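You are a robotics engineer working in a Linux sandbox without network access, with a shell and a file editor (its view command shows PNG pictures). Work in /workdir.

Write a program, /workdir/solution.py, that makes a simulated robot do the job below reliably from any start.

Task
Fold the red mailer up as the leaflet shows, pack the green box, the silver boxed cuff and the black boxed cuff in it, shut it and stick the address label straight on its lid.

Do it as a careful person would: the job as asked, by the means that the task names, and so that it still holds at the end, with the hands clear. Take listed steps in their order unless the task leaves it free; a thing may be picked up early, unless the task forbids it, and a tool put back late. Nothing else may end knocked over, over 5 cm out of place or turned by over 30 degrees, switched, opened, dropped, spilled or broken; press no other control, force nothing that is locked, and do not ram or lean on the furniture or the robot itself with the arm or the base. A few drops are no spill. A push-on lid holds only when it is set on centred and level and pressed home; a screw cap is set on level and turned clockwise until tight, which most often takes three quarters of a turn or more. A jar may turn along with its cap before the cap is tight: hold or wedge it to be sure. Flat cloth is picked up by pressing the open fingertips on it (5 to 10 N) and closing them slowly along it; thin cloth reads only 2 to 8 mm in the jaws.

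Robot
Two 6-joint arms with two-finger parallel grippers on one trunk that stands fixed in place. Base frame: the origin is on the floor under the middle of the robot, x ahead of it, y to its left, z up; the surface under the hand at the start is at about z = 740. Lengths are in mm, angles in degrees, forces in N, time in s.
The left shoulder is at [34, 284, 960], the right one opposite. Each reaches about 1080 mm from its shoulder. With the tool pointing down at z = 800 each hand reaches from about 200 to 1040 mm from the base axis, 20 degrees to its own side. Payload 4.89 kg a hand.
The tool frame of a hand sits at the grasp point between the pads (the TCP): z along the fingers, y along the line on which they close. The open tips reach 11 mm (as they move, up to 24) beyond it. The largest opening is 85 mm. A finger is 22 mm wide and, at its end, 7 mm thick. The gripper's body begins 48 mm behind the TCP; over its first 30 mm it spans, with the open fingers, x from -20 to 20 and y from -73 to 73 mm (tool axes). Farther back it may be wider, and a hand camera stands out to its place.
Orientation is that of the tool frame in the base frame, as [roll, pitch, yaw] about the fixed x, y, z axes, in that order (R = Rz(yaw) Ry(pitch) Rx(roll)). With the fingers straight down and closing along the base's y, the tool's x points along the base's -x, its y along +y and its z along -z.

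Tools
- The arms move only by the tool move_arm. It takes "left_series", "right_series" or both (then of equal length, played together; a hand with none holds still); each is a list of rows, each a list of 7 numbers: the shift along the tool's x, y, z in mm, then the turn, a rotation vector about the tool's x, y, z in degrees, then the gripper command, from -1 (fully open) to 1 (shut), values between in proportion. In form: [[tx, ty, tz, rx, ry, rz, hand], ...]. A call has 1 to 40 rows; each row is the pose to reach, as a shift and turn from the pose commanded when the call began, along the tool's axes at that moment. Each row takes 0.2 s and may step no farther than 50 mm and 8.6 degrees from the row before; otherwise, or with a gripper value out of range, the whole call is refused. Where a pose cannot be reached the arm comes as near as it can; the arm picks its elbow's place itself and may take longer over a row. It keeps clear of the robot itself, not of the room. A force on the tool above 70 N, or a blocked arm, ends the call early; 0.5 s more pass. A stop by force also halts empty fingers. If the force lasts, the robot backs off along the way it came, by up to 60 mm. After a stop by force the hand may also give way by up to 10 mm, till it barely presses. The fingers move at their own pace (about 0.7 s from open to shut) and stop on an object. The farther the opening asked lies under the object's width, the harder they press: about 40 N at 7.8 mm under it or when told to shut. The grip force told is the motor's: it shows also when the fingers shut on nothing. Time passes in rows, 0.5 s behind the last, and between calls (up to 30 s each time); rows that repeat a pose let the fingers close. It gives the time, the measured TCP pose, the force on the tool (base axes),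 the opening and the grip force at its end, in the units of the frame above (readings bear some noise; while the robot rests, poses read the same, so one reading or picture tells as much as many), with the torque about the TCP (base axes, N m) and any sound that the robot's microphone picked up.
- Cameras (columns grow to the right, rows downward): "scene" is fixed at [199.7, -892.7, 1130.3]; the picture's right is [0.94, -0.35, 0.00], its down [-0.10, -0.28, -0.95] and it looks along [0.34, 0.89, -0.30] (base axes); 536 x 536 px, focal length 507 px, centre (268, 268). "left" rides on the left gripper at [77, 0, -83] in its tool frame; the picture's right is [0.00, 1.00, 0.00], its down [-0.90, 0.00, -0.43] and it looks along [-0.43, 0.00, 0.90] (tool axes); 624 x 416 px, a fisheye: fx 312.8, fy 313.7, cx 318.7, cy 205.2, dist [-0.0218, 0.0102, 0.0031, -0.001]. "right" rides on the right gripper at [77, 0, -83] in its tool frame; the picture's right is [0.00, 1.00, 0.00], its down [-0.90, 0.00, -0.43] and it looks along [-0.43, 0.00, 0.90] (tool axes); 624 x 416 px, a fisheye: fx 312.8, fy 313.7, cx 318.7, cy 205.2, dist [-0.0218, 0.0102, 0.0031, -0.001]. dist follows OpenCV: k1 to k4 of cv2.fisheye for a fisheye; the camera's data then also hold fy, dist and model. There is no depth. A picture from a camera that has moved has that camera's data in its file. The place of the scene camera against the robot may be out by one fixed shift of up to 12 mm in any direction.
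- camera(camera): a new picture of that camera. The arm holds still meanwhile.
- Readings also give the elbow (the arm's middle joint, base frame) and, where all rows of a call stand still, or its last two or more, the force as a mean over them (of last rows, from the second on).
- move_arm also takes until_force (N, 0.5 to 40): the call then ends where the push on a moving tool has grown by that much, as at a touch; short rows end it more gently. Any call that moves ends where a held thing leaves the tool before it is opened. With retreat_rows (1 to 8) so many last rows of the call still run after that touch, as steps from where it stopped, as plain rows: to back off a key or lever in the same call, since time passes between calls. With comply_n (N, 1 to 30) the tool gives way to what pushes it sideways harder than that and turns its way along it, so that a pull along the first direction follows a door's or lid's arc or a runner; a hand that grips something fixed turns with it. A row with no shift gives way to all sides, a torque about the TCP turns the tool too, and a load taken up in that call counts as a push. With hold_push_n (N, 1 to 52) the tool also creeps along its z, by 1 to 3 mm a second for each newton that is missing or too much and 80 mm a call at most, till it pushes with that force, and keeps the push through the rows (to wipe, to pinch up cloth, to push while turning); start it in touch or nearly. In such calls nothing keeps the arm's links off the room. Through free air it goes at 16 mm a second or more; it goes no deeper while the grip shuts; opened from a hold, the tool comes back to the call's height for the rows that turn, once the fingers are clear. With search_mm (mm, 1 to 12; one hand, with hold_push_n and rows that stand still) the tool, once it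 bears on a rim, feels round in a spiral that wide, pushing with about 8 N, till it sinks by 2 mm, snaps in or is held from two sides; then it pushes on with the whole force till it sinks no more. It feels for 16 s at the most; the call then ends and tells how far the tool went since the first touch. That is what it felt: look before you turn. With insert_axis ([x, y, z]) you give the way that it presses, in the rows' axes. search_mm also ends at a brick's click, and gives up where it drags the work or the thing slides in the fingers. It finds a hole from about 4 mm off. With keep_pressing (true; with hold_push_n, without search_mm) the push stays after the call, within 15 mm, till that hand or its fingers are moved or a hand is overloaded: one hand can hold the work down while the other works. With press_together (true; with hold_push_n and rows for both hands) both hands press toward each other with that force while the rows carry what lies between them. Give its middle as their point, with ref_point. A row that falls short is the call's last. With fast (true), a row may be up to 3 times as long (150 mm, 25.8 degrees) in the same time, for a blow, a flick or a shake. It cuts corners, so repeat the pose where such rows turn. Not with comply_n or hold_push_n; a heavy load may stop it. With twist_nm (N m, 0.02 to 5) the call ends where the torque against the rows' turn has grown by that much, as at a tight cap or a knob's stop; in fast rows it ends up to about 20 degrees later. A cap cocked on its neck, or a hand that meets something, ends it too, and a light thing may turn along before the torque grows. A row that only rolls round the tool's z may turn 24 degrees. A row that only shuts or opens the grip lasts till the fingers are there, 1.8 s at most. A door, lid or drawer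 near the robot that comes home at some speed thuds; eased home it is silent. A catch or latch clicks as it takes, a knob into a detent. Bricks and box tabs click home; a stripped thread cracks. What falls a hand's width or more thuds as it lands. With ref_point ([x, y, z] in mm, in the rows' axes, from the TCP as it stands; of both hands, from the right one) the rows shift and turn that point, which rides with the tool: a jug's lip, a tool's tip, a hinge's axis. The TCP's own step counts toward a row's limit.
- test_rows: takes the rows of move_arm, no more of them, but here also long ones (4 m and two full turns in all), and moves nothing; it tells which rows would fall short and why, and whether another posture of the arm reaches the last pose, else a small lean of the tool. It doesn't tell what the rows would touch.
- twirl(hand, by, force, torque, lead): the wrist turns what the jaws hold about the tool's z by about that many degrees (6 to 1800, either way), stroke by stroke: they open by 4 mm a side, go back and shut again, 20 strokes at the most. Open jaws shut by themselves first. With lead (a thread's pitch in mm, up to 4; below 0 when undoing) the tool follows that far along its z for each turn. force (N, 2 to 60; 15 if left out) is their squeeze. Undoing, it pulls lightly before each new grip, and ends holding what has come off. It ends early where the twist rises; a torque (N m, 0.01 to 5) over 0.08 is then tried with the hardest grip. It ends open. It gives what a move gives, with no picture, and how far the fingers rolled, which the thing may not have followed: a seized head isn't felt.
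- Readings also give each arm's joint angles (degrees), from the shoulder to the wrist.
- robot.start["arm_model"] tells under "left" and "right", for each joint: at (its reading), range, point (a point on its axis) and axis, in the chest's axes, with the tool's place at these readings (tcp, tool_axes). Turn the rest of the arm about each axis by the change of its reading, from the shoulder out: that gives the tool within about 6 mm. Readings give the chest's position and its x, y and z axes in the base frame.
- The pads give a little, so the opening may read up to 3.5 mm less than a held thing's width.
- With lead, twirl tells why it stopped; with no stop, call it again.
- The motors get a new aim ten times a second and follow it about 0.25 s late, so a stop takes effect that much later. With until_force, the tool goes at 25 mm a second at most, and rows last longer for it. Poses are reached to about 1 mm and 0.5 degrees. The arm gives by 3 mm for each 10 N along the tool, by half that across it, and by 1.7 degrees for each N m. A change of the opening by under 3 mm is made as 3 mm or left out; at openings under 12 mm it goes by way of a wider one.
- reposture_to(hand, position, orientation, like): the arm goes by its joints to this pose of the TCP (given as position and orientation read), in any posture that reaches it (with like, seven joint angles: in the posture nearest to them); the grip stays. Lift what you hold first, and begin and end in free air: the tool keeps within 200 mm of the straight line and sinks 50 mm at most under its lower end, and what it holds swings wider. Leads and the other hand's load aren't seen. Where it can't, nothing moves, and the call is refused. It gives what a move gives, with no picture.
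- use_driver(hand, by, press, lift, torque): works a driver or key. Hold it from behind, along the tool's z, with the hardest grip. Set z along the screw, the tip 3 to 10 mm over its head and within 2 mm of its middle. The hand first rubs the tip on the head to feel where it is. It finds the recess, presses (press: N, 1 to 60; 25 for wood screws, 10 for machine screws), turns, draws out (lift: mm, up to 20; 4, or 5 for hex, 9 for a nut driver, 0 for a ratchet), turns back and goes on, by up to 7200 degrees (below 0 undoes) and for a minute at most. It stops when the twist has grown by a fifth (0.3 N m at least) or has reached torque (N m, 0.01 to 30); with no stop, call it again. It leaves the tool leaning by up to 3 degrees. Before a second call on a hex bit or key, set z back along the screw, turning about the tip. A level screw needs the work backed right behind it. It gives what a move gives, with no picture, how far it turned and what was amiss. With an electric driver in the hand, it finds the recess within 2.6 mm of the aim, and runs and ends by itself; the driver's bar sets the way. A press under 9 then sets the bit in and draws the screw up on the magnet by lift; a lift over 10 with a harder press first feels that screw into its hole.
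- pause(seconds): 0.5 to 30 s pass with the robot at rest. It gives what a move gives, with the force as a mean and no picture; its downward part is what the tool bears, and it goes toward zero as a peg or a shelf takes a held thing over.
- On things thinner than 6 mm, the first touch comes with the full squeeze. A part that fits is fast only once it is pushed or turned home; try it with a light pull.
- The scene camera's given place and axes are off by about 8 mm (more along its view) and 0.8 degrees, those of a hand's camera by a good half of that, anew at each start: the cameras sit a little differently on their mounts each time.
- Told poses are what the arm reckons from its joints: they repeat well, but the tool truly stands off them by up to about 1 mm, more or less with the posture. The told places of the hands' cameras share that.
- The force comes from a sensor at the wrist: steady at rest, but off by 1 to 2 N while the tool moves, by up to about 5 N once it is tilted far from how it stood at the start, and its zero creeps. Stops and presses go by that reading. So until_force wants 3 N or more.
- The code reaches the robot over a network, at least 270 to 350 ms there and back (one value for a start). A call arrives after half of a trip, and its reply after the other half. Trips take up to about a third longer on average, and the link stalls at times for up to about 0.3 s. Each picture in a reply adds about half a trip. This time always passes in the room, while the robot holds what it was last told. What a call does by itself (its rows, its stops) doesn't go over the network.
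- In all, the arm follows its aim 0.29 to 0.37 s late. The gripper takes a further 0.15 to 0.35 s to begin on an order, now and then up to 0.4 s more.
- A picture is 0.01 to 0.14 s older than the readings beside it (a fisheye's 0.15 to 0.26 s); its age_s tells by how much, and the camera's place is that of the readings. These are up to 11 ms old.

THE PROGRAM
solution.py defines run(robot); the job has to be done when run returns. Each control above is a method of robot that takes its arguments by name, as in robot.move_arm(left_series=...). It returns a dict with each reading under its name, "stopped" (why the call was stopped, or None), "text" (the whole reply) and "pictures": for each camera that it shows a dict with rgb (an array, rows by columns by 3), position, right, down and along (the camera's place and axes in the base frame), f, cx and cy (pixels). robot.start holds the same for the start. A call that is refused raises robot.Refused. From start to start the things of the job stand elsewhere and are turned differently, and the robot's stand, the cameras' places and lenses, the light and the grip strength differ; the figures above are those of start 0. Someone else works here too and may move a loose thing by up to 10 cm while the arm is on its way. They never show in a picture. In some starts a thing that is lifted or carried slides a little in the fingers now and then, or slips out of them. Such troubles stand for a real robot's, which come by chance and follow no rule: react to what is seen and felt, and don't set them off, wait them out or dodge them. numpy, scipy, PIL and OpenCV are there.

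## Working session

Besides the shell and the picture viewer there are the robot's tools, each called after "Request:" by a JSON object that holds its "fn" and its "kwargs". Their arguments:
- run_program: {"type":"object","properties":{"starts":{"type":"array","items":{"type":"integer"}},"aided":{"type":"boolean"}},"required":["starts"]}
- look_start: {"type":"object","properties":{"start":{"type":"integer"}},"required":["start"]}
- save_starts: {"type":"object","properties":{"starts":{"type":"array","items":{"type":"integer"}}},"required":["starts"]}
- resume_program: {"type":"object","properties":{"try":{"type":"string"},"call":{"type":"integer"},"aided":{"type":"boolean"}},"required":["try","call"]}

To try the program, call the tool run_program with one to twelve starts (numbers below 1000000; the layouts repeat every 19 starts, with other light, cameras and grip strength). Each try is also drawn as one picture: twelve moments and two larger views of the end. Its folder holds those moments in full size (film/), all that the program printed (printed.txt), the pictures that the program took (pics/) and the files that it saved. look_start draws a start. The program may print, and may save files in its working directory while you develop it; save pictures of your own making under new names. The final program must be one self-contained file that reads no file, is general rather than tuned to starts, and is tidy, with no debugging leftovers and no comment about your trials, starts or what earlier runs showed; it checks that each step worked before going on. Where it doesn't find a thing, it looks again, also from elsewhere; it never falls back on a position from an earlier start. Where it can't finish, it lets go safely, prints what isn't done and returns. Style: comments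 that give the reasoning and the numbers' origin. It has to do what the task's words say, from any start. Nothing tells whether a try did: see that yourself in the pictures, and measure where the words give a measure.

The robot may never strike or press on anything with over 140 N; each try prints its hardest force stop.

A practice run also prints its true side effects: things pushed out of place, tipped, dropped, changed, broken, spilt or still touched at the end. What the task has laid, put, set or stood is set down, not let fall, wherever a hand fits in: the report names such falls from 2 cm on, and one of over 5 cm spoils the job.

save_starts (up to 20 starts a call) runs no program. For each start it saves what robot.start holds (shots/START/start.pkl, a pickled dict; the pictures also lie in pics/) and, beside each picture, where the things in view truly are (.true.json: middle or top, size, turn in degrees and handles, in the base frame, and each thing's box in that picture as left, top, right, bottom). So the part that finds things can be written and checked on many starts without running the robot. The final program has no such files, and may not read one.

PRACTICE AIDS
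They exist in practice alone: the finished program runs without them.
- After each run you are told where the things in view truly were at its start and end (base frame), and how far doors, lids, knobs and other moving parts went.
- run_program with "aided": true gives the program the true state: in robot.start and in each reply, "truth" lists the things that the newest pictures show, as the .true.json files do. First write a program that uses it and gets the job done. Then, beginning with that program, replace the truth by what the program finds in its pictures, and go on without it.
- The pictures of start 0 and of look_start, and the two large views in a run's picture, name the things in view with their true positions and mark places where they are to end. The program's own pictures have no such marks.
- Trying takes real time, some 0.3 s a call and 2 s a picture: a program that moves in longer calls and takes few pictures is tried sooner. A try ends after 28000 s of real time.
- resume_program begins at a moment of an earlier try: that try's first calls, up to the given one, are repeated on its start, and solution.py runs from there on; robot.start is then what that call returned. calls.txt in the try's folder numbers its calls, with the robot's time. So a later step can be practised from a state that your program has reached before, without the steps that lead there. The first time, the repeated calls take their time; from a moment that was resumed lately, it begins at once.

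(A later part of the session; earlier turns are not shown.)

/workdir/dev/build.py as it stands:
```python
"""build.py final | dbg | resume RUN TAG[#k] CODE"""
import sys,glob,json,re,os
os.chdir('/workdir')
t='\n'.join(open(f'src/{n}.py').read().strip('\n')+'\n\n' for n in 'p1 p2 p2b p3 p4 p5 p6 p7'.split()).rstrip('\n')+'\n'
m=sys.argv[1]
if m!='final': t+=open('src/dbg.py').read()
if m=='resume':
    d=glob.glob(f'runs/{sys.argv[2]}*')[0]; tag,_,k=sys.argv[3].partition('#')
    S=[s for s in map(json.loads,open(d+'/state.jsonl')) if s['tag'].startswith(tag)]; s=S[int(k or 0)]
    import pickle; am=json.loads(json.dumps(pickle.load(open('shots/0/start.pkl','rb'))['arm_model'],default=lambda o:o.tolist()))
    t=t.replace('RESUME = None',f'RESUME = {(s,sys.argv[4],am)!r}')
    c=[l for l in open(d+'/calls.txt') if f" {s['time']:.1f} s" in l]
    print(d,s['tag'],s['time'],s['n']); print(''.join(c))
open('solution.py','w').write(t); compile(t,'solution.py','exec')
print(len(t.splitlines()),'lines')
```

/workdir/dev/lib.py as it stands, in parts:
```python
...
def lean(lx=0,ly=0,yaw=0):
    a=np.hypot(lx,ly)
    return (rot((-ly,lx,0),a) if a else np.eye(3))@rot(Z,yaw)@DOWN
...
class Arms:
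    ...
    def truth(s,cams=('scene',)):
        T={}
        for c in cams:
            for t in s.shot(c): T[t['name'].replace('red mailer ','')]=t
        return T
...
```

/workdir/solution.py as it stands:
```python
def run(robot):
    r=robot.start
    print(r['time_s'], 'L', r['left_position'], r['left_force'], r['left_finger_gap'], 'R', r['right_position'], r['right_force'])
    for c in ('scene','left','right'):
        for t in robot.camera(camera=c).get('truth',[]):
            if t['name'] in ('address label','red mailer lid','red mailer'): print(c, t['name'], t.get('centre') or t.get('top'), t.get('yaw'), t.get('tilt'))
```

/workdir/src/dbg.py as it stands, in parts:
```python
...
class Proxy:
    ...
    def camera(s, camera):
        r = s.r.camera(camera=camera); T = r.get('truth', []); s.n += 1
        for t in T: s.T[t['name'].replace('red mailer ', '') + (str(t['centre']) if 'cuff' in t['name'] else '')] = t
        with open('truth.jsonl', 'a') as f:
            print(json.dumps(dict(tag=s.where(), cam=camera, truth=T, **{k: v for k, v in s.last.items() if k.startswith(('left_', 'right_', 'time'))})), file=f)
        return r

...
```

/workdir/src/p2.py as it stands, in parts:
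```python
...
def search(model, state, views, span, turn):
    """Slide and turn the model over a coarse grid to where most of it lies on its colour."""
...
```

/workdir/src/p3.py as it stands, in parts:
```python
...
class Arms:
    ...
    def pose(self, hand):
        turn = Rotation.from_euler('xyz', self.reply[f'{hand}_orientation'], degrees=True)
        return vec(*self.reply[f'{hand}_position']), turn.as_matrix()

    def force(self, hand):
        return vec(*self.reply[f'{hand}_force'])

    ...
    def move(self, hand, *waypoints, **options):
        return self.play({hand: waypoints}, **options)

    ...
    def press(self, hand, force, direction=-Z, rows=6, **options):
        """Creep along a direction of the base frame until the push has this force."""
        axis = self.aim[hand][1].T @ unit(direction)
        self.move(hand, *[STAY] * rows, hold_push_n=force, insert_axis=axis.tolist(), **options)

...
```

Request:
{"fn": "resume_program", "kwargs": {"try": "123_start129", "call": 615, "aided": true}}

```text
start 129: the program ran to its end; ended at 1083 s after 3 calls; force stops 0; side effects: po label is still touched; picture: runs/132_start129/film.png
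truly, at the start (base frame, mm): red mailer middle [425.0, 14.0, 741.0], turned -80.0 degrees; green box middle [415.0, 380.0, 751.0], turned -72.0 degrees; red mailer inside top [429.0, 15.0, 743.0], turned -80.0 degrees; boxed cuff middle [689.0, -419.0, 774.0], turned 96.0 degrees; boxed cuff middle [712.0, -228.0, 774.0], turned -119.0 degrees; address label middle [648.0, 276.0, 815.0], turned -69.0 degrees; label feeder middle [679.0, 288.0, 777.0], turned -69.0 degrees; red mailer left lid wing middle [609.0, 181.0, 741.0], turned to 0.0 degrees (shut 90.0, open 0.0); red mailer left back ear middle [503.0, 171.0, 741.0], turned to 0.0 degrees (shut 90.0, open 0.0); red mailer lid middle [632.0, 52.0, 741.0], turned to -0.0 degrees (shut 90.0, open 0.0); red mailer tuck flap middle [732.0, 70.0, 741.0], turned to -0.0 degrees (shut 90.0, open 0.0); red mailer back wall middle [530.0, 33.0, 741.0], turned to -0.0 degrees (shut 90.0, open 0.0); red mailer right inner wall middle [468.0, -220.0, 741.0], turned to 0.0 degrees (shut 90.0, open 0.0); red mailer left outer wall middle [398.0, 164.0, 741.0], turned to -0.0 degrees (shut 90.0, open 0.0); red mailer left wall top middle [390.0, 207.0, 741.0], turned to 0.0 degrees (shut 90.0, open 0.0); red mailer left inner wall middle [383.0, 248.0, 741.0], turned to 0.0 degrees (shut 90.0, open 0.0)
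truly, at the end (base frame, mm): red mailer middle [508.0, -78.0, 741.0], turned -90.0 degrees; address label middle [509.0, -102.0, 841.0], turned -89.0 degrees; red mailer right wall top middle [508.0, -188.0, 820.0], turned to 94.4 degrees (shut 90.0, open 0.0); red mailer lid middle [508.0, -78.0, 818.0], turned to 91.0 degrees (shut 90.0, open 0.0); red mailer right lid wing middle [509.0, -180.0, 788.0], turned to 89.3 degrees (shut 90.0, open 0.0); red mailer right inner wall middle [508.0, -184.0, 781.0], turned to 85.1 degrees (shut 90.0, open 0.0); red mailer right outer wall middle [508.0, -191.0, 781.0], turned to 89.7 degrees (shut 90.0, open 0.0); red mailer front wall middle [441.0, -78.0, 781.0], turned to 89.4 degrees (shut 90.0, open 0.0); red mailer tuck flap middle [444.0, -78.0, 780.0], turned to 88.7 degrees (shut 90.0, open 0.0); red mailer back wall middle [573.0, -78.0, 781.0], turned to 91.0 degrees (shut 90.0, open 0.0); red mailer left wall top middle [507.0, 32.0, 820.0], turned to 92.3 degrees (shut 90.0, open 0.0); red mailer left lid wing middle [508.0, 23.0, 788.0], turned to 91.4 degrees (shut 90.0, open 0.0); red mailer left front ear middle [470.0, 32.0, 780.0], turned to 89.6 degrees (shut 90.0, open 0.0); red mailer left inner wall middle [507.0, 28.0, 781.0], turned to 87.2 degrees (shut 90.0, open 0.0); red mailer left outer wall middle [507.0, 36.0, 781.0], turned to 89.7 degrees (shut 90.0, open 0.0)
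truly, parts that move: red mailer left lid wing turns from 90 (shut) to 0 (open) degrees: 0 at the start, -0.2 to 169.4 on the way, 91.4 at the end; red mailer left back ear turns from 90 (shut) to 0 (open) degrees: 0 at the start, -39 to 163.9 on the way, 89.6 at the end; red mailer lid turns from 90 (shut) to 0 (open) degrees: -0 at the start, -58.9 to 91.1 on the way, 91 at the end; red mailer tuck flap turns from 90 (shut) to 0 (open) degrees: -0 at the start, -0 to 115.9 on the way, 88.7 at the end; red mailer back wall turns from 90 (shut) to 0 (open) degrees: -0 at the start, -0 to 161.6 on the way, 91 at the end; red mailer right inner wall turns from 90 (shut) to 0 (open) degrees: 0 at the start, 0 to 110.7 on the way, 85.1 at the end; red mailer left outer wall turns from 90 (shut) to 0 (open) degrees: -0 at the start, -0 to 90.3 on the way, 89.7 at the end; red mailer left wall top turns from 90 (shut) to 0 (open) degrees: 0 at the start, 0 to 98.6 on the way, 92.3 at the end
1081.2 L [460.0, -144.4, 863.4] [-1.6, -2.4, 0.5] 0.3 R [540.6, -141.2, 977.7] [0.0, -0.1, -0.6]
scene red mailer [508.0, -78.0, 741.0] -90.0 0
scene address label [509.0, -102.0, 841.0] -89.0 15
scene red mailer lid [508.0, -78.0, 818.0] None None
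left red mailer [508.0, -78.0, 741.0] -90.0 0
left address label [509.0, -102.0, 841.0] -89.0 15
left red mailer lid [508.0, -78.0, 818.0] None None
right red mailer [508.0, -78.0, 741.0] -90.0 0
right address label [509.0, -102.0, 841.0] -89.0 15
right red mailer lid [508.0, -78.0, 818.0] None None
```

Request:
{"fn": "resume_program", "kwargs": {"try": "123_start129", "call": 619, "aided": true}}

```text
start 129: the program ran to its end; ended at 1091 s after 3 calls; force stops 0; side effects: po label is still touched; picture: runs/133_start129/film.png
truly, at the start (base frame, mm): red mailer middle [425.0, 14.0, 741.0], turned -80.0 degrees; green box middle [415.0, 380.0, 751.0], turned -72.0 degrees; red mailer inside top [429.0, 15.0, 743.0], turned -80.0 degrees; boxed cuff middle [689.0, -419.0, 774.0], turned 96.0 degrees; boxed cuff middle [712.0, -228.0, 774.0], turned -119.0 degrees; address label middle [648.0, 276.0, 815.0], turned -69.0 degrees; label feeder middle [679.0, 288.0, 777.0], turned -69.0 degrees; red mailer left lid wing middle [609.0, 181.0, 741.0], turned to 0.0 degrees (shut 90.0, open 0.0); red mailer left back ear middle [503.0, 171.0, 741.0], turned to 0.0 degrees (shut 90.0, open 0.0); red mailer lid middle [632.0, 52.0, 741.0], turned to -0.0 degrees (shut 90.0, open 0.0); red mailer tuck flap middle [732.0, 70.0, 741.0], turned to -0.0 degrees (shut 90.0, open 0.0); red mailer back wall middle [530.0, 33.0, 741.0], turned to -0.0 degrees (shut 90.0, open 0.0); red mailer right inner wall middle [468.0, -220.0, 741.0], turned to 0.0 degrees (shut 90.0, open 0.0); red mailer left outer wall middle [398.0, 164.0, 741.0], turned to -0.0 degrees (shut 90.0, open 0.0); red mailer left wall top middle [390.0, 207.0, 741.0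], turned to 0.0 degrees (shut 90.0, open 0.0); red mailer left inner wall middle [383.0, 248.0, 741.0], turned to 0.0 degrees (shut 90.0, open 0.0)
truly, at the end (base frame, mm): red mailer middle [508.0, -78.0, 741.0], turned -90.0 degrees; address label middle [510.0, -102.0, 838.0], turned -92.0 degrees; red mailer lid middle [508.0, -78.0, 818.0], turned to 91.5 degrees (shut 90.0, open 0.0); red mailer back wall middle [574.0, -78.0, 781.0], turned to 90.5 degrees (shut 90.0, open 0.0); red mailer right wall top middle [508.0, -188.0, 820.0], turned to 94.4 degrees (shut 90.0, open 0.0); red mailer right lid wing middle [510.0, -180.0, 788.0], turned to 89.3 degrees (shut 90.0, open 0.0); red mailer right inner wall middle [508.0, -184.0, 781.0], turned to 85.1 degrees (shut 90.0, open 0.0); red mailer right outer wall middle [508.0, -191.0, 781.0], turned to 89.7 degrees (shut 90.0, open 0.0); red mailer front wall middle [441.0, -78.0, 781.0], turned to 89.4 degrees (shut 90.0, open 0.0); red mailer tuck flap middle [444.0, -78.0, 780.0], turned to 88.1 degrees (shut 90.0, open 0.0); red mailer left wall top middle [507.0, 32.0, 820.0], turned to 92.3 degrees (shut 90.0, open 0.0); red mailer left lid wing middle [509.0, 23.0, 788.0], turned to 91.4 degrees (shut 90.0, open 0.0); red mailer left inner wall middle [507.0, 28.0, 781.0], turned to 87.2 degrees (shut 90.0, open 0.0); red mailer left outer wall middle [507.0, 36.0, 781.0], turned to 89.7 degrees (shut 90.0, open 0.0); red mailer left front ear middle [470.0, 32.0, 780.0], turned to 89.6 degrees (shut 90.0, open 0.0); label feeder middle [679.0, 288.0, 777.0], turned -69.0 degrees
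truly, parts that move: red mailer left lid wing turns from 90 (shut) to 0 (open) degrees: 0 at the start, 0 to 91.4 on the way, 91.4 at the end; red mailer left back ear turns from 90 (shut) to 0 (open) degrees: 0 at the start, 0 to 0 on the way, 0 at the end; red mailer lid turns from 90 (shut) to 0 (open) degrees: -0 at the start, -0 to 91.5 on the way, 91.5 at the end; red mailer tuck flap turns from 90 (shut) to 0 (open) degrees: -0 at the start, -0 to 88.7 on the way, 88.1 at the end; red mailer back wall turns from 90 (shut) to 0 (open) degrees: -0 at the start, -0 to 91 on the way, 90.5 at the end; red mailer right inner wall turns from 90 (shut) to 0 (open) degrees: 0 at the start, 0 to 85.1 on the way, 85.1 at the end; red mailer left outer wall turns from 90 (shut) to 0 (open) degrees: -0 at the start, -0 to 89.7 on the way, 89.7 at the end; red mailer left wall top turns from 90 (shut) to 0 (open) degrees: 0 at the start, 0 to 92.3 on the way, 92.3 at the end
1089.2 L [459.1, -144.7, 859.4] [-2.9, -2.3, 1.9] 0.3 R [541.4, -101.9, 845.2] [-0.8, -1.7, 9.0]
scene red mailer [508.0, -78.0, 741.0] -90.0 0
scene address label [510.0, -102.0, 838.0] -92.0 24
scene red mailer lid [508.0, -78.0, 818.0] None None
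left red mailer [508.0, -78.0, 741.0] -90.0 0
left address label [510.0, -102.0, 838.0] -92.0 24
left red mailer lid [508.0, -78.0, 818.0] None None
right red mailer [508.0, -78.0, 741.0] -90.0 0
right address label [510.0, -102.0, 838.0] -92.0 24
right red mailer lid [508.0, -78.0, 818.0] None None
```

Request:
{"fn": "resume_program", "kwargs": {"try": "123_start129", "call": 621, "aided": true}}

```text
start 129: the program ran to its end; ended at 1097 s after 3 calls; force stops 0; side effects: po label is still touched; picture: runs/134_start129/film.png
truly, at the start (base frame, mm): red mailer middle [425.0, 14.0, 741.0], turned -80.0 degrees; green box middle [415.0, 380.0, 751.0], turned -72.0 degrees; red mailer inside top [429.0, 15.0, 743.0], turned -80.0 degrees; boxed cuff middle [689.0, -419.0, 774.0], turned 96.0 degrees; boxed cuff middle [712.0, -228.0, 774.0], turned -119.0 degrees; address label middle [648.0, 276.0, 815.0], turned -69.0 degrees; label feeder middle [679.0, 288.0, 777.0], turned -69.0 degrees; red mailer left lid wing middle [609.0, 181.0, 741.0], turned to 0.0 degrees (shut 90.0, open 0.0); red mailer left back ear middle [503.0, 171.0, 741.0], turned to 0.0 degrees (shut 90.0, open 0.0); red mailer lid middle [632.0, 52.0, 741.0], turned to -0.0 degrees (shut 90.0, open 0.0); red mailer tuck flap middle [732.0, 70.0, 741.0], turned to -0.0 degrees (shut 90.0, open 0.0); red mailer back wall middle [530.0, 33.0, 741.0], turned to -0.0 degrees (shut 90.0, open 0.0); red mailer right inner wall middle [468.0, -220.0, 741.0], turned to 0.0 degrees (shut 90.0, open 0.0); red mailer left outer wall middle [398.0, 164.0, 741.0], turned to -0.0 degrees (shut 90.0, open 0.0); red mailer left wall top middle [390.0, 207.0, 741.0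], turned to 0.0 degrees (shut 90.0, open 0.0); red mailer left inner wall middle [383.0, 248.0, 741.0], turned to 0.0 degrees (shut 90.0, open 0.0)
truly, at the end (base frame, mm): red mailer middle [508.0, -78.0, 741.0], turned -90.0 degrees; address label middle [506.0, -103.0, 821.0], turned -93.0 degrees; red mailer lid middle [508.0, -78.0, 818.0], turned to 91.5 degrees (shut 90.0, open 0.0); red mailer back wall middle [574.0, -78.0, 781.0], turned to 90.6 degrees (shut 90.0, open 0.0); red mailer right wall top middle [508.0, -188.0, 820.0], turned to 94.4 degrees (shut 90.0, open 0.0); red mailer right lid wing middle [510.0, -180.0, 788.0], turned to 89.3 degrees (shut 90.0, open 0.0); red mailer right inner wall middle [508.0, -184.0, 781.0], turned to 85.1 degrees (shut 90.0, open 0.0); red mailer right outer wall middle [508.0, -191.0, 781.0], turned to 89.7 degrees (shut 90.0, open 0.0); red mailer tuck flap middle [444.0, -78.0, 780.0], turned to 88.1 degrees (shut 90.0, open 0.0); red mailer front wall middle [441.0, -78.0, 781.0], turned to 89.4 degrees (shut 90.0, open 0.0); red mailer left wall top middle [507.0, 32.0, 820.0], turned to 92.3 degrees (shut 90.0, open 0.0); red mailer left lid wing middle [509.0, 23.0, 788.0], turned to 91.4 degrees (shut 90.0, open 0.0); red mailer left inner wall middle [507.0, 28.0, 781.0], turned to 87.2 degrees (shut 90.0, open 0.0); red mailer left outer wall middle [507.0, 36.0, 781.0], turned to 89.7 degrees (shut 90.0, open 0.0); red mailer left front ear middle [470.0, 32.0, 780.0], turned to 89.6 degrees (shut 90.0, open 0.0); label feeder middle [679.0, 288.0, 777.0], turned -69.0 degrees
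truly, parts that move: red mailer left lid wing turns from 90 (shut) to 0 (open) degrees: 0 at the start, 0 to 91.4 on the way, 91.4 at the end; red mailer left back ear turns from 90 (shut) to 0 (open) degrees: 0 at the start, 0 to 0 on the way, 0 at the end; red mailer lid turns from 90 (shut) to 0 (open) degrees: -0 at the start, -0 to 91.5 on the way, 91.5 at the end; red mailer tuck flap turns from 90 (shut) to 0 (open) degrees: -0 at the start, -0 to 88.7 on the way, 88.1 at the end; red mailer back wall turns from 90 (shut) to 0 (open) degrees: -0 at the start, -0 to 91 on the way, 90.6 at the end; red mailer right inner wall turns from 90 (shut) to 0 (open) degrees: 0 at the start, 0 to 85.1 on the way, 85.1 at the end; red mailer left outer wall turns from 90 (shut) to 0 (open) degrees: -0 at the start, -0 to 89.7 on the way, 89.7 at the end; red mailer left wall top turns from 90 (shut) to 0 (open) degrees: 0 at the start, 0 to 92.3 on the way, 92.3 at the end
1095.7 L [394.1, -155.9, 897.2] [-1.1, -2.5, 0.5] 16.0 R [541.3, -101.7, 845.2] [-0.4, -1.8, 10.3]
scene red mailer [508.0, -78.0, 741.0] -90.0 0
scene address label [506.0, -103.0, 822.0] -93.0 3
scene red mailer lid [508.0, -78.0, 818.0] None None
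left red mailer [508.0, -78.0, 741.0] -90.0 0
left address label [506.0, -103.0, 822.0] -93.0 3
left red mailer lid [508.0, -78.0, 818.0] None None
right red mailer [508.0, -78.0, 741.0] -90.0 0
right address label [506.0, -103.0, 822.0] -93.0 3
right red mailer lid [508.0, -78.0, 818.0] None None
```

```bash
cd /workdir && cat > dev/labstat.py <<'E'
import re,glob,sys,numpy as np
out=[]
for d in sorted(glob.glob('runs/*')):
    n=int(d.split('/')[1].split('_')[0])
    if n<int(sys.argv[1]): continue
    try: L=open(d+'/log.txt').read().splitlines()
    except: continue
    lab=[(i,l) for i,l in enumerate(L) if l.startswith('LABEL') and 'label_on_lid' in l]
    if len(lab)<4 or 'address' not in lab[-1][1]: continue
    P=lambda l:(np.array(re.search(r'label_on_lid \[([^\]]*)\]',l)[1].split(),float),[float(x) for x in re.findall(r'-?[\d.]+',l.split('address label')[1])])
    s,t=P(lab[-2][1]); s2,t2=P(lab[-1][1])
    z=[re.search(r'p=\[([^\]]*)\]',l)[1].split()[2] for l in L[lab[-2][0]:] if 'lay_label l n=1' in l][0]
    print(d[5:].ljust(13),'n',len(lab)-1,'slopes',[P(l)[0][3] .round(0).item() for _,l in lab[:-1]],'handz',z,'zc',t[2],'yaw',t[3],'->',t2[3])
E
python dev/labstat.py 107 | sort -k1,1 | awk '{print}' | sort -t'z' -k2,2
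```

```text
Traceback (most recent call last):
  File "/workdir/dev/labstat.py", line 12, in <module>
    z=[re.search(r'p=\[([^\]]*)\]',l)[1].split()[2] for l in L[lab[-2][0]:] if 'lay_label l n=1' in l][0]
      ~~~~~~~~~~~~~~~~~~~~~~~~~~~~~~~~~~~~~~~~~~~~~~~~~~~~~~~~~~~~~~~~~~~~~~~~~~~~~~~~~~~~~~~~~~~~~~~~^^^
IndexError: list index out of range
```

```bash
cd /workdir && sed -i "s/if 'lay_label l n=1' in l\]\[0\]/if 'lay_label l n=' in l][0]/" dev/labstat.py && python dev/labstat.py 109 | sort -t'z' -k2,2
```

```text
Traceback (most recent call last):
  File "/workdir/dev/labstat.py", line 12, in <module>
    z=[re.search(r'p=\[([^\]]*)\]',l)[1].split()[2] for l in L[lab[-2][0]:] if 'lay_label l n=' in l][0]
      ~~~~~~~~~~~~~~~~~~~~~~~~~~~~~~~~~~~~~~~~~~~~~~~~~~~~~~~~~~~~~~~~~~~~~~~~~~~~~~~~~~~~~~~~~~~~~~~^^^
IndexError: list index out of range
```

```bash
cd /workdir && python - <<'E'
s=open('dev/labstat.py').read()
s=s.replace("z=[re.search(r'p=\\[([^\\]]*)\\]',l)[1].split()[2] for l in L[lab[-2][0]:] if 'lay_label l n=' in l][0]","z=([re.search(r'p=\\[([^\\]]*)\\]',l)[1].split()[2] for l in L[lab[-2][0]:] if 'lay_label l n=' in l]+['?'])[0]")
open('dev/labstat.py','w').write(s)
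E
python dev/labstat.py 109 | sort -t'z' -k2,2
```

```text
Traceback (most recent call last):
  File "/workdir/dev/labstat.py", line 13, in <module>
    print(d[5:].ljust(13),'n',len(lab)-1,'slopes',[P(l)[0][3] .round(0).item() for _,l in lab[:-1]],'handz',z,'zc',t[2],'yaw',t[3],'->',t2[3])
                                                   ~~~~~~~^^^
IndexError: index 3 is out of bounds for axis 0 with size 3
```

```bash
cd /workdir && python dev/labstat.py 119 | sort -t'z' -k2,2
```

```text
119_start229  n 3 slopes [19.0, 13.0, 7.0] handz 847.1 zc 836.0 yaw -88.0 -> -89.0
122_start123  n 3 slopes [20.0, 13.0, 6.0] handz 847.2 zc 836.0 yaw -89.0 -> -90.0
122_start112  n 3 slopes [19.0, 13.0, 5.0] handz 848.8 zc 836.0 yaw -89.0 -> -89.0
122_start120  n 3 slopes [18.0, 13.0, 7.0] handz 849.6 zc 837.0 yaw -90.0 -> -90.0
124_start135  n 3 slopes [19.0, 13.0, 8.0] handz 850. zc 836.0 yaw -89.0 -> -89.0
122_start116  n 3 slopes [18.0, 12.0, 7.0] handz 850.3 zc 836.0 yaw -89.0 -> -89.0
122_start121  n 3 slopes [19.0, 13.0, 7.0] handz 850.5 zc 836.0 yaw -90.0 -> -90.0
119_start253  n 3 slopes [17.0, 12.0, 7.0] handz 851.8 zc 837.0 yaw -88.0 -> -89.0
119_start255  n 3 slopes [17.0, 13.0, 6.0] handz 851.8 zc 836.0 yaw -89.0 -> -90.0
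122_start119  n 3 slopes [16.0, 13.0, 7.0] handz 852.1 zc 836.0 yaw -91.0 -> -91.0
119_start107  n 3 slopes [16.0, 12.0, 7.0] handz 852.7 zc 837.0 yaw -90.0 -> -91.0
119_start246  n 3 slopes [16.0, 12.0, 7.0] handz 853. zc 837.0 yaw -87.0 -> -87.0
119_start241  n 3 slopes [15.0, 13.0, 7.0] handz 853.1 zc 837.0 yaw -89.0 -> -89.0
119_start93   n 4 slopes [15.0, 13.0, 7.0, 7.0] handz 853.2 zc 836.0 yaw -88.0 -> -88.0
122_start115  n 4 slopes [17.0, 13.0, 6.0, 8.0] handz 853.3 zc 836.0 yaw -90.0 -> -90.0
124_start129  n 3 slopes [16.0, 12.0, 7.0] handz 853.3 zc 838.0 yaw -88.0 -> -89.0
122_start114  n 3 slopes [16.0, 12.0, 7.0] handz 853.8 zc 838.0 yaw -90.0 -> -90.0
122_start117  n 3 slopes [16.0, 12.0, 7.0] handz 854.2 zc 837.0 yaw -90.0 -> -91.0
122_start113  n 4 slopes [16.0, 12.0, 7.0, 7.0] handz 854.3 zc 836.0 yaw -89.0 -> -89.0
119_start202  n 3 slopes [14.0, 12.0, 8.0] handz 854.6 zc 838.0 yaw -88.0 -> -89.0
122_start122  n 3 slopes [15.0, 12.0, 7.0] handz 854.9 zc 838.0 yaw -90.0 -> -90.0
119_start102  n 3 slopes [14.0, 12.0, 7.0] handz 855. zc 838.0 yaw -90.0 -> -91.0
119_start251  n 3 slopes [14.0, 12.0, 7.0] handz 856.2 zc 839.0 yaw -89.0 -> -90.0
119_start111  n 3 slopes [12.0, 11.0, 8.0] handz 858.5 zc 839.0 yaw -89.0 -> -91.0
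119_start206  n 3 slopes [13.0, 11.0, 7.0] handz 859.8 zc 840.0 yaw -88.0 -> -91.0
122_start118  n 3 slopes [14.0, 5.0, 7.0] handz 864.2 zc 840.0 yaw -89.0 -> -91.0
```

```bash
cd /workdir && cat > dev/labtest.sh <<'S'
cat > /tmp/c.py <<E
job.place=vec(507.5,-77.5,0)
def tr(tag):
    T={t['name']:t for t in job.robot.camera('scene')['truth']}; l=T['address label']
    print(tag,l['centre'],l['yaw'],l['tilt'],job.pose('left')[0],job.force('left'),job.force('right'))
p0,R0=job.pose('left')
def L(dx,dz,gap=0): return p0+vec(dx,0,dz),R0,gap
def at(h,x,y): return job.tip(LABEL_SPOT+(x,y,h),lean(yaw=90))
def tack(x,y):
    job.move('right', at(140,x,y), at(LID_TOP+8,x,y)); tr('above')
    job.move('right', at(LID_TOP-12,x,y), until_force=3, step=2); tr('touch')
    job.press('right',10,rows=8,keep_pressing=True); tr('press')
def finish():
    job.move('left', L(4,2,16), STAY); tr('open')
    job.move('left', L(-25,6,16), L(-66,34,16), step=5); tr('away')
job.aim['left']=(*job.aim['left'][:2],0)
tr('start')
$1
E
python dev/build.py resume 124_start129 press_label "$(cat /tmp/c.py)" | tail -1
S
bash dev/labtest.sh "tack(33,0); job.move('left',L(-0.4,-4.6)); tr('laid3'); finish()"
```

```text
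1884 lines
```

Request:
{"fn": "resume_program", "kwargs": {"try": "123_start129", "call": 615, "aided": true}}

```text
start 129: the program ran to its end; ended at 1099 s after 13 calls; force stops 0; side effects: po label is still touched; picture: runs/135_start129/film.png
truly, at the start (base frame, mm): red mailer middle [425.0, 14.0, 741.0], turned -80.0 degrees; green box middle [415.0, 380.0, 751.0], turned -72.0 degrees; red mailer inside top [429.0, 15.0, 743.0], turned -80.0 degrees; boxed cuff middle [689.0, -419.0, 774.0], turned 96.0 degrees; boxed cuff middle [712.0, -228.0, 774.0], turned -119.0 degrees; address label middle [648.0, 276.0, 815.0], turned -69.0 degrees; label feeder middle [679.0, 288.0, 777.0], turned -69.0 degrees; red mailer left lid wing middle [609.0, 181.0, 741.0], turned to 0.0 degrees (shut 90.0, open 0.0); red mailer left back ear middle [503.0, 171.0, 741.0], turned to 0.0 degrees (shut 90.0, open 0.0); red mailer lid middle [632.0, 52.0, 741.0], turned to -0.0 degrees (shut 90.0, open 0.0); red mailer tuck flap middle [732.0, 70.0, 741.0], turned to -0.0 degrees (shut 90.0, open 0.0); red mailer back wall middle [530.0, 33.0, 741.0], turned to -0.0 degrees (shut 90.0, open 0.0); red mailer right inner wall middle [468.0, -220.0, 741.0], turned to 0.0 degrees (shut 90.0, open 0.0); red mailer left outer wall middle [398.0, 164.0, 741.0], turned to -0.0 degrees (shut 90.0, open 0.0); red mailer left wall top middle [390.0, 207.0, 741.0], turned to 0.0 degrees (shut 90.0, open 0.0); red mailer left inner wall middle [383.0, 248.0, 741.0], turned to 0.0 degrees (shut 90.0, open 0.0)
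truly, at the end (base frame, mm): red mailer middle [508.0, -78.0, 741.0], turned -90.0 degrees; address label middle [506.0, -103.0, 821.0], turned -92.0 degrees; red mailer lid middle [508.0, -78.0, 818.0], turned to 91.5 degrees (shut 90.0, open 0.0); red mailer back wall middle [574.0, -78.0, 781.0], turned to 90.6 degrees (shut 90.0, open 0.0); red mailer right wall top middle [508.0, -188.0, 820.0], turned to 94.4 degrees (shut 90.0, open 0.0); red mailer right lid wing middle [510.0, -180.0, 788.0], turned to 89.3 degrees (shut 90.0, open 0.0); red mailer right inner wall middle [508.0, -184.0, 781.0], turned to 85.1 degrees (shut 90.0, open 0.0); red mailer right outer wall middle [508.0, -191.0, 781.0], turned to 89.7 degrees (shut 90.0, open 0.0); red mailer tuck flap middle [444.0, -78.0, 780.0], turned to 88.1 degrees (shut 90.0, open 0.0); red mailer front wall middle [441.0, -78.0, 781.0], turned to 89.4 degrees (shut 90.0, open 0.0); red mailer left wall top middle [507.0, 32.0, 820.0], turned to 92.3 degrees (shut 90.0, open 0.0); red mailer left lid wing middle [509.0, 23.0, 788.0], turned to 91.4 degrees (shut 90.0, open 0.0); red mailer left inner wall middle [507.0, 28.0, 781.0], turned to 87.2 degrees (shut 90.0, open 0.0); red mailer left outer wall middle [507.0, 36.0, 781.0], turned to 89.7 degrees (shut 90.0, open 0.0); red mailer left front ear middle [470.0, 32.0, 780.0], turned to 89.6 degrees (shut 90.0, open 0.0); label feeder middle [679.0, 288.0, 777.0], turned -69.0 degrees
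truly, parts that move: red mailer left lid wing turns from 90 (shut) to 0 (open) degrees: 0 at the start, 0 to 91.4 on the way, 91.4 at the end; red mailer left back ear turns from 90 (shut) to 0 (open) degrees: 0 at the start, 0 to 0 on the way, 0 at the end; red mailer lid turns from 90 (shut) to 0 (open) degrees: -0 at the start, -0 to 91.5 on the way, 91.5 at the end; red mailer tuck flap turns from 90 (shut) to 0 (open) degrees: -0 at the start, -0 to 88.7 on the way, 88.1 at the end; red mailer back wall turns from 90 (shut) to 0 (open) degrees: -0 at the start, -0 to 91 on the way, 90.6 at the end; red mailer right inner wall turns from 90 (shut) to 0 (open) degrees: 0 at the start, 0 to 85.1 on the way, 85.1 at the end; red mailer left outer wall turns from 90 (shut) to 0 (open) degrees: -0 at the start, -0 to 89.7 on the way, 89.7 at the end; red mailer left wall top turns from 90 (shut) to 0 (open) degrees: 0 at the start, 0 to 92.3 on the way, 92.3 at the end
start [509.0, -102.0, 841.0] -89.0 15 [ 460.2 -144.4  863.2] [-1.6 -2.4  0.5] [ 0.  -0.1 -0.6]
above [509.0, -103.0, 841.0] -89.0 15 [ 460.1 -144.5  863.3] [-1.9 -2.6  0.5] [ 0.3 -0.4  0. ]
touch [510.0, -102.0, 841.0] -92.0 29 [ 460.1 -144.5  863.2] [-1.2 -2.5  0.6] [-0.1 -0.6  0.4]
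press [511.0, -102.0, 840.0] -93.0 31 [ 460.5 -144.3  863. ] [ 0.2 -1.4 -0.4] [-2.4 -2.2 10. ]
laid3 [510.0, -102.0, 838.0] -92.0 24 [ 458.9 -144.6  859.8] [-1.8 -1.1  1.7] [-1.3 -2.   9.6]
open [508.0, -102.0, 839.0] -92.0 16 [ 464.  -144.1  865.2] [-1.7 -2.1  0.6] [ 0.5 -0.9  9.6]
away [506.0, -103.0, 822.0] -92.0 3 [ 393.7 -144.1  897.6] [-1.2 -2.2  0.5] [ 0.1 -1.3  9.9]
end 1098.2 calls 13
```

```bash
cd /workdir && cat > dev/labstat2.py <<'E'
import re,glob,sys,json,numpy as np
rows=[]
for d in sorted(glob.glob('runs/*')):
    n=int(d.split('/')[1].split('_')[0])
    if n<119 or n>124: continue
    try: L=open(d+'/log.txt').read().splitlines(); T=[json.loads(l) for l in open(d+'/truth.jsonl')]
    except: continue
    lab=[l for l in L if l.startswith('LABEL') and 'label_on_lid' in l]
    T=[t for t in T if 'lay_label/label_on_lid' in t['tag']]
    if len(lab)<4: continue
    S=[np.array(re.search(r'label_on_lid \[([^\]]*)\]',l)[1].split(),float) for l in lab]
    out=[]
    for s,t in zip(S,T):
        k=[x for x in t['truth'] if x['name']=='address label'][0]
        out.append(f"z{t['left_position'][2]:.0f} x{t['left_position'][0]-k['centre'][0]:.0f} seen {s[3]:.0f}/{s[4]:.0f} true {k['tilt']} h{k['size'][2] if 'size' in k else ''}")
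    rows.append((T[-1]['left_position'][2],d[5:],out))
for z,d,o in sorted(rows): print(d.ljust(13),' | '.join(o))
E
python dev/labstat2.py; sed -n '/class BentLabel/,/^def \|^class [A-Z][a-z]*[^l]:/p' src/p2*.py | head -40
```

```text
122_start123  z868 x-43 seen 20/22 true 23 h0.0 | z859 x-44 seen 13/18 true 16 h0.0 | z851 x-45 seen 6/19 true 10 h0.0
119_start229  z868 x-44 seen 19/21 true 23 h0.0 | z860 x-47 seen 13/17 true 17 h0.0 | z853 x-47 seen 7/17 true 11 h0.0
122_start112  z868 x-46 seen 19/21 true 22 h0.0 | z860 x-47 seen 13/20 true 16 h0.0 | z854 x-48 seen 5/20 true 10 h0.0
122_start120  z867 x-45 seen 18/20 true 22 h0.0 | z860 x-47 seen 13/17 true 16 h0.0 | z854 x-48 seen 7/16 true 11 h0.0
124_start135  z868 x-46 seen 19/20 true 22 h0.0 | z861 x-48 seen 13/18 true 16 h0.0 | z854 x-49 seen 8/27 true 11 h0.0
122_start116  z867 x-46 seen 18/20 true 21 h0.0 | z860 x-48 seen 12/17 true 16 h0.0 | z854 x-48 seen 7/18 true 11 h0.0
122_start121  z868 x-48 seen 19/20 true 21 h0.0 | z861 x-50 seen 13/18 true 15 h0.0 | z855 x-50 seen 7/22 true 10 h0.0
119_start255  z868 x-49 seen 17/20 true 21 h0.0 | z863 x-50 seen 13/18 true 17 h0.0 | z856 x-50 seen 6/25 true 11 h0.0
119_start253  z868 x-49 seen 17/19 true 20 h0.0 | z862 x-50 seen 12/18 true 16 h0.0 | z856 x-50 seen 7/20 true 11 h0.0
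122_start119  z868 x-50 seen 16/20 true 20 h0.0 | z863 x-51 seen 13/19 true 16 h0.0 | z856 x-52 seen 7/22 true 11 h0.0
119_start107  z867 x-50 seen 16/19 true 19 h0.0 | z863 x-51 seen 12/18 true 16 h0.0 | z857 x-51 seen 7/20 true 12 h0.0
119_start246  z867 x-48 seen 16/20 true 20 h0.0 | z862 x-49 seen 12/19 true 16 h0.0 | z857 x-50 seen 7/25 true 12 h0.0
119_start241  z867 x-50 seen 15/18 true 19 h0.0 | z864 x-50 seen 13/18 true 17 h0.0 | z857 x-51 seen 7/20 true 12 h0.0
122_start115  z868 x-51 seen 17/19 true 19 h0.0 | z862 x-54 seen 13/28 true 15 h0.0 | z856 x-54 seen 6/29 true 10 h0.0 | z857 x-53 seen 8/29 true 11 h0.0
119_start93   z868 x-53 seen 15/18 true 18 h0.0 | z865 x-52 seen 13/18 true 16 h0.0 | z858 x-54 seen 7/24 true 10 h0.0 | z858 x-53 seen 7/24 true 10 h0.0
122_start114  z869 x-52 seen 16/18 true 21 h0.0 | z864 x-50 seen 12/19 true 17 h0.0 | z858 x-51 seen 7/26 true 12 h0.0
124_start129  z868 x-49 seen 16/20 true 21 h0.0 | z864 x-46 seen 12/18 true 18 h0.0 | z858 x-47 seen 7/23 true 12 h0.0
122_start113  z868 x-52 seen 16/18 true 19 h0.0 | z864 x-52 seen 12/18 true 15 h0.0 | z858 x-54 seen 7/24 true 11 h0.0 | z858 x-53 seen 7/20 true 11 h0.0
119_start102  z867 x-52 seen 14/19 true 19 h0.0 | z864 x-51 seen 12/18 true 17 h0.0 | z859 x-51 seen 7/24 true 13 h0.0
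122_start122  z868 x-53 seen 15/18 true 19 h0.0 | z866 x-52 seen 12/18 true 17 h0.0 | z859 x-53 seen 7/18 true 13 h0.0
119_start202  z867 x-52 seen 14/17 true 18 h0.0 | z865 x-51 seen 12/18 true 17 h0.0 | z860 x-51 seen 8/23 true 13 h0.0
122_start117  z869 x-55 seen 16/18 true 19 h0.0 | z865 x-54 seen 12/18 true 16 h0.0 | z860 x-54 seen 7/24 true 12 h0.0
119_start251  z868 x-55 seen 14/16 true 18 h0.0 | z867 x-49 seen 12/18 true 17 h0.0 | z860 x-50 seen 7/22 true 13 h0.0
119_start111  z867 x-57 seen 12/18 true 16 h0.0 | z867 x-51 seen 11/21 true 17 h0.0 | z863 x-51 seen 8/25 true 14 h0.0
119_start206  z869 x-57 seen 13/18 true 18 h0.0 | z868 x-52 seen 11/18 true 18 h0.0 | z864 x-52 seen 7/18 true 14 h0.0
122_start118  z868 x-67 seen 14/33 true 12 h0.0 | z866 x-59 seen 5/22 true 11 h0.0 | z869 x-58 seen 7/26 true 13 h0.0
```

```bash
cd /workdir && bash dev/labtest.sh "job.move('left',L(-0.4,-4.6),step=3); tr('laid3'); tack(33,0); finish()"
```

```text
1884 lines
```

Request:
{"fn": "resume_program", "kwargs": {"try": "123_start129", "call": 615, "aided": true}}

```text
start 129: the program ran to its end; ended at 1099 s after 13 calls; force stops 0; side effects: po label is still touched; picture: runs/136_start129/film.png
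truly, at the start (base frame, mm): red mailer middle [425.0, 14.0, 741.0], turned -80.0 degrees; green box middle [415.0, 380.0, 751.0], turned -72.0 degrees; red mailer inside top [429.0, 15.0, 743.0], turned -80.0 degrees; boxed cuff middle [689.0, -419.0, 774.0], turned 96.0 degrees; boxed cuff middle [712.0, -228.0, 774.0], turned -119.0 degrees; address label middle [648.0, 276.0, 815.0], turned -69.0 degrees; label feeder middle [679.0, 288.0, 777.0], turned -69.0 degrees; red mailer left lid wing middle [609.0, 181.0, 741.0], turned to 0.0 degrees (shut 90.0, open 0.0); red mailer left back ear middle [503.0, 171.0, 741.0], turned to 0.0 degrees (shut 90.0, open 0.0); red mailer lid middle [632.0, 52.0, 741.0], turned to -0.0 degrees (shut 90.0, open 0.0); red mailer tuck flap middle [732.0, 70.0, 741.0], turned to -0.0 degrees (shut 90.0, open 0.0); red mailer back wall middle [530.0, 33.0, 741.0], turned to -0.0 degrees (shut 90.0, open 0.0); red mailer right inner wall middle [468.0, -220.0, 741.0], turned to 0.0 degrees (shut 90.0, open 0.0); red mailer left outer wall middle [398.0, 164.0, 741.0], turned to -0.0 degrees (shut 90.0, open 0.0); red mailer left wall top middle [390.0, 207.0, 741.0], turned to 0.0 degrees (shut 90.0, open 0.0); red mailer left inner wall middle [383.0, 248.0, 741.0], turned to 0.0 degrees (shut 90.0, open 0.0)
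truly, at the end (base frame, mm): red mailer middle [508.0, -78.0, 741.0], turned -90.0 degrees; address label middle [507.0, -102.0, 821.0], turned -92.0 degrees; red mailer lid middle [508.0, -78.0, 818.0], turned to 91.5 degrees (shut 90.0, open 0.0); red mailer back wall middle [574.0, -78.0, 781.0], turned to 90.6 degrees (shut 90.0, open 0.0); red mailer right wall top middle [508.0, -188.0, 820.0], turned to 94.4 degrees (shut 90.0, open 0.0); red mailer right lid wing middle [510.0, -180.0, 788.0], turned to 89.3 degrees (shut 90.0, open 0.0); red mailer right inner wall middle [508.0, -184.0, 781.0], turned to 85.1 degrees (shut 90.0, open 0.0); red mailer right outer wall middle [508.0, -191.0, 781.0], turned to 89.7 degrees (shut 90.0, open 0.0); red mailer tuck flap middle [444.0, -78.0, 780.0], turned to 88.2 degrees (shut 90.0, open 0.0); red mailer front wall middle [441.0, -78.0, 781.0], turned to 89.4 degrees (shut 90.0, open 0.0); red mailer left wall top middle [507.0, 32.0, 820.0], turned to 92.3 degrees (shut 90.0, open 0.0); red mailer left lid wing middle [509.0, 23.0, 788.0], turned to 91.4 degrees (shut 90.0, open 0.0); red mailer left inner wall middle [507.0, 28.0, 781.0], turned to 87.2 degrees (shut 90.0, open 0.0); red mailer left outer wall middle [507.0, 36.0, 781.0], turned to 89.7 degrees (shut 90.0, open 0.0); red mailer left front ear middle [470.0, 32.0, 780.0], turned to 89.6 degrees (shut 90.0, open 0.0); label feeder middle [679.0, 288.0, 777.0], turned -69.0 degrees
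truly, parts that move: red mailer left lid wing turns from 90 (shut) to 0 (open) degrees: 0 at the start, 0 to 91.4 on the way, 91.4 at the end; red mailer left back ear turns from 90 (shut) to 0 (open) degrees: 0 at the start, 0 to 0 on the way, 0 at the end; red mailer lid turns from 90 (shut) to 0 (open) degrees: -0 at the start, -0 to 91.5 on the way, 91.5 at the end; red mailer tuck flap turns from 90 (shut) to 0 (open) degrees: -0 at the start, -0 to 88.7 on the way, 88.2 at the end; red mailer back wall turns from 90 (shut) to 0 (open) degrees: -0 at the start, -0 to 91 on the way, 90.6 at the end; red mailer right inner wall turns from 90 (shut) to 0 (open) degrees: 0 at the start, 0 to 85.1 on the way, 85.1 at the end; red mailer left outer wall turns from 90 (shut) to 0 (open) degrees: -0 at the start, -0 to 89.7 on the way, 89.7 at the end; red mailer left wall top turns from 90 (shut) to 0 (open) degrees: 0 at the start, 0 to 92.3 on the way, 92.3 at the end
start [509.0, -102.0, 841.0] -89.0 15 [ 460.2 -144.4  863.2] [-1.6 -2.4  0.5] [ 0.  -0.1 -0.6]
laid3 [508.0, -103.0, 838.0] -89.0 12 [ 459.5 -144.8  858.7] [-1.6 -2.3  0.8] [-0.1 -0.8 -0.2]
above [508.0, -103.0, 838.0] -89.0 12 [ 459.5 -144.8  858.5] [-1.2 -2.1  0.9] [ 0.  -0.5 -0.1]
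touch [509.0, -102.0, 838.0] -92.0 22 [ 459.5 -144.8  858.5] [-1.2 -1.9  0.6] [ 0.3 -0.6  0.6]
press [509.0, -102.0, 838.0] -92.0 22 [ 459.5 -144.8  858.5] [-0.3 -1.7  0.3] [-1.7 -2.2 10.1]
open [511.0, -102.0, 838.0] -92.0 30 [ 463.8 -144.2  865.3] [-1.4 -2.   0.1] [-0.8 -2.   9.3]
away [507.0, -102.0, 821.0] -92.0 3 [ 393.8 -143.9  897.1] [-1.6 -2.5  0.6] [-2.3 -2.4 11.5]
end 1098.4 calls 13
```

```bash
cd /workdir && cat > dev/labstat3.py <<'E'
import re,glob,sys,json,numpy as np
rows=[]
for d in sorted(glob.glob('runs/*')):
    n=int(d.split('/')[1].split('_')[0])
    if not int(sys.argv[1])<=n<=int(sys.argv[2]): continue
    try: L=open(d+'/log.txt').read().splitlines(); T=[json.loads(l) for l in open(d+'/truth.jsonl')]
    except: continue
    lab=[l for l in L if l.startswith('LABEL') and 'label_on_lid' in l]
    T=[t for t in T if 'lay_label/label_on_lid' in t['tag']]
    if len(lab)<4: continue
    S=[np.array(re.search(r'label_on_lid \[([^\]]*)\]',l)[1].split(),float) for l in lab]
    from scipy.spatial.transform import Rotation as Ro
    R=[Ro.from_euler('xyz',t['left_orientation'],degrees=True) for t in T]
    turn=(R[-1]*R[0].inv()).as_rotvec(degrees=True)[2]
    rows.append((turn,f"{d[5:]:13} handturn {turn:5.1f} z {T[-1]['left_position'][2]:.0f} seen yaws {[s[2].item() for s in S]} change {S[-1][2]-S[-2][2]:.1f}"))
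for r in sorted(rows): print(r[1])
E
python dev/labstat3.py 119 124; grep -n -A28 "class BentLabel" src/*.py | cut -d- -f3- | head -40
```

```text
122_start120  handturn  -2.5 z 854 seen yaws [2.6, -0.1, -0.3, 0.1] change 0.4
119_start229  handturn  -1.7 z 853 seen yaws [3.4, 1.8, 1.7, 1.7] change 0.0
122_start121  handturn  -1.7 z 855 seen yaws [2.2, 0.4, -0.0, 0.3] change 0.3
122_start116  handturn  -1.6 z 854 seen yaws [2.2, 0.6, 0.3, 0.7] change 0.4
124_start135  handturn  -1.5 z 854 seen yaws [3.0, 1.5, 1.4, 1.7] change 0.3
122_start123  handturn  -1.0 z 851 seen yaws [1.4, 0.6, 0.4, 0.5] change 0.1
122_start112  handturn  -0.5 z 854 seen yaws [2.0, 0.7, 0.9, 1.4] change 0.5
119_start255  handturn  -0.5 z 856 seen yaws [1.3, 1.4, 0.6, 0.7] change 0.1
119_start253  handturn  -0.5 z 856 seen yaws [1.8, 1.3, 1.3, 1.5] change 0.2
122_start115  handturn  -0.4 z 857 seen yaws [1.1, -0.7, -1.2, 0.2, 0.5] change 0.3
122_start119  handturn  -0.4 z 856 seen yaws [-0.5, -0.4, -1.0, -0.9] change 0.1
122_start113  handturn  -0.0 z 858 seen yaws [1.0, 1.2, 0.3, 1.1, 1.1] change 0.0
119_start241  handturn   0.0 z 857 seen yaws [0.9, 1.0, 0.9, 1.1] change 0.2
119_start246  handturn   0.5 z 857 seen yaws [2.3, 3.0, 2.8, 3.1] change 0.3
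119_start107  handturn   0.5 z 857 seen yaws [-1.2, -1.1, -0.8, -0.9] change -0.1
119_start93   handturn   1.0 z 858 seen yaws [1.2, 1.8, 1.6, 2.0, 2.0] change 0.0
122_start117  handturn   1.0 z 860 seen yaws [-1.4, -1.0, -0.6, -0.6] change 0.0
122_start122  handturn   1.5 z 859 seen yaws [-1.6, 0.1, -0.0, -0.3] change -0.3
122_start114  handturn   1.6 z 858 seen yaws [-1.8, -0.1, -0.3, -0.1] change 0.2
119_start202  handturn   2.2 z 860 seen yaws [-0.8, 1.1, 1.5, 1.5] change 0.0
119_start102  handturn   2.5 z 859 seen yaws [-2.8, -0.6, -0.3, -0.8] change -0.5
124_start129  handturn   3.5 z 858 seen yaws [-2.7, 1.1, 1.1, 0.9] change -0.2
119_start251  handturn   4.9 z 860 seen yaws [-4.5, 1.2, 0.8, -0.4] change -1.2
119_start111  handturn   5.8 z 863 seen yaws [-5.5, -0.6, 0.1, -0.8] change -0.9
119_start206  handturn   5.9 z 864 seen yaws [-5.0, 0.5, 1.0, -0.3] change -1.3
122_start118  handturn   8.1 z 869 seen yaws [-8.1, -0.1, 0.0, -1.3] change -1.3
src/p7.py:119:class BentLabel(Model):
    """The label with its far edge on the lid. Its state is the x, y and yaw that it would have lying
    flat, and then the slopes of its rear two thirds and of its front third."""

    def __init__(self):
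        super().__init__(white, [Prism(rectangle(-share * LABEL, 0, -LABEL / 2, LABEL / 2), -0.2, 0, spacing=3.0)
                                 for share in (2 / 3, 1 / 3)], False)

    def places(self, state):
        axes = rot(Z, state[2])
        edge = vec(*state[:2], TABLE + LID_TOP) + axes[:, 0] * LABEL / 2
        rear, front = (axes @ rot(Y, slope) for slope in state[3:])
        return [(rear, edge), (front, edge - rear[:, 0] * LABEL * 2 / 3)]


class Labeller(Shutter):
    """The left hand holds the label by the front right corner, the jaws closing on its faces."""

    @staticmethod
    def at_label(place, x, height, gap=0, tilt=55):
        """The lower fingertip at this point of the label's frame, in line with that corner."""
        axes = rot(Z, place[2])
        R = axes @ lean(-tilt, 0, -90)
        return vec(*place[:2], TABLE) + axes @ vec(x, -39, height) - R @ vec(0, -gap / 2, tip_reach(gap)), R, gap

    def peel(self):
        """Slide a finger under the overhang, fold the front third up, pinch it and lift the label off."""
        self.move('left', (vec(540, 300, TABLE + 280), DOWN, 85))
        place = self.find_label()
```

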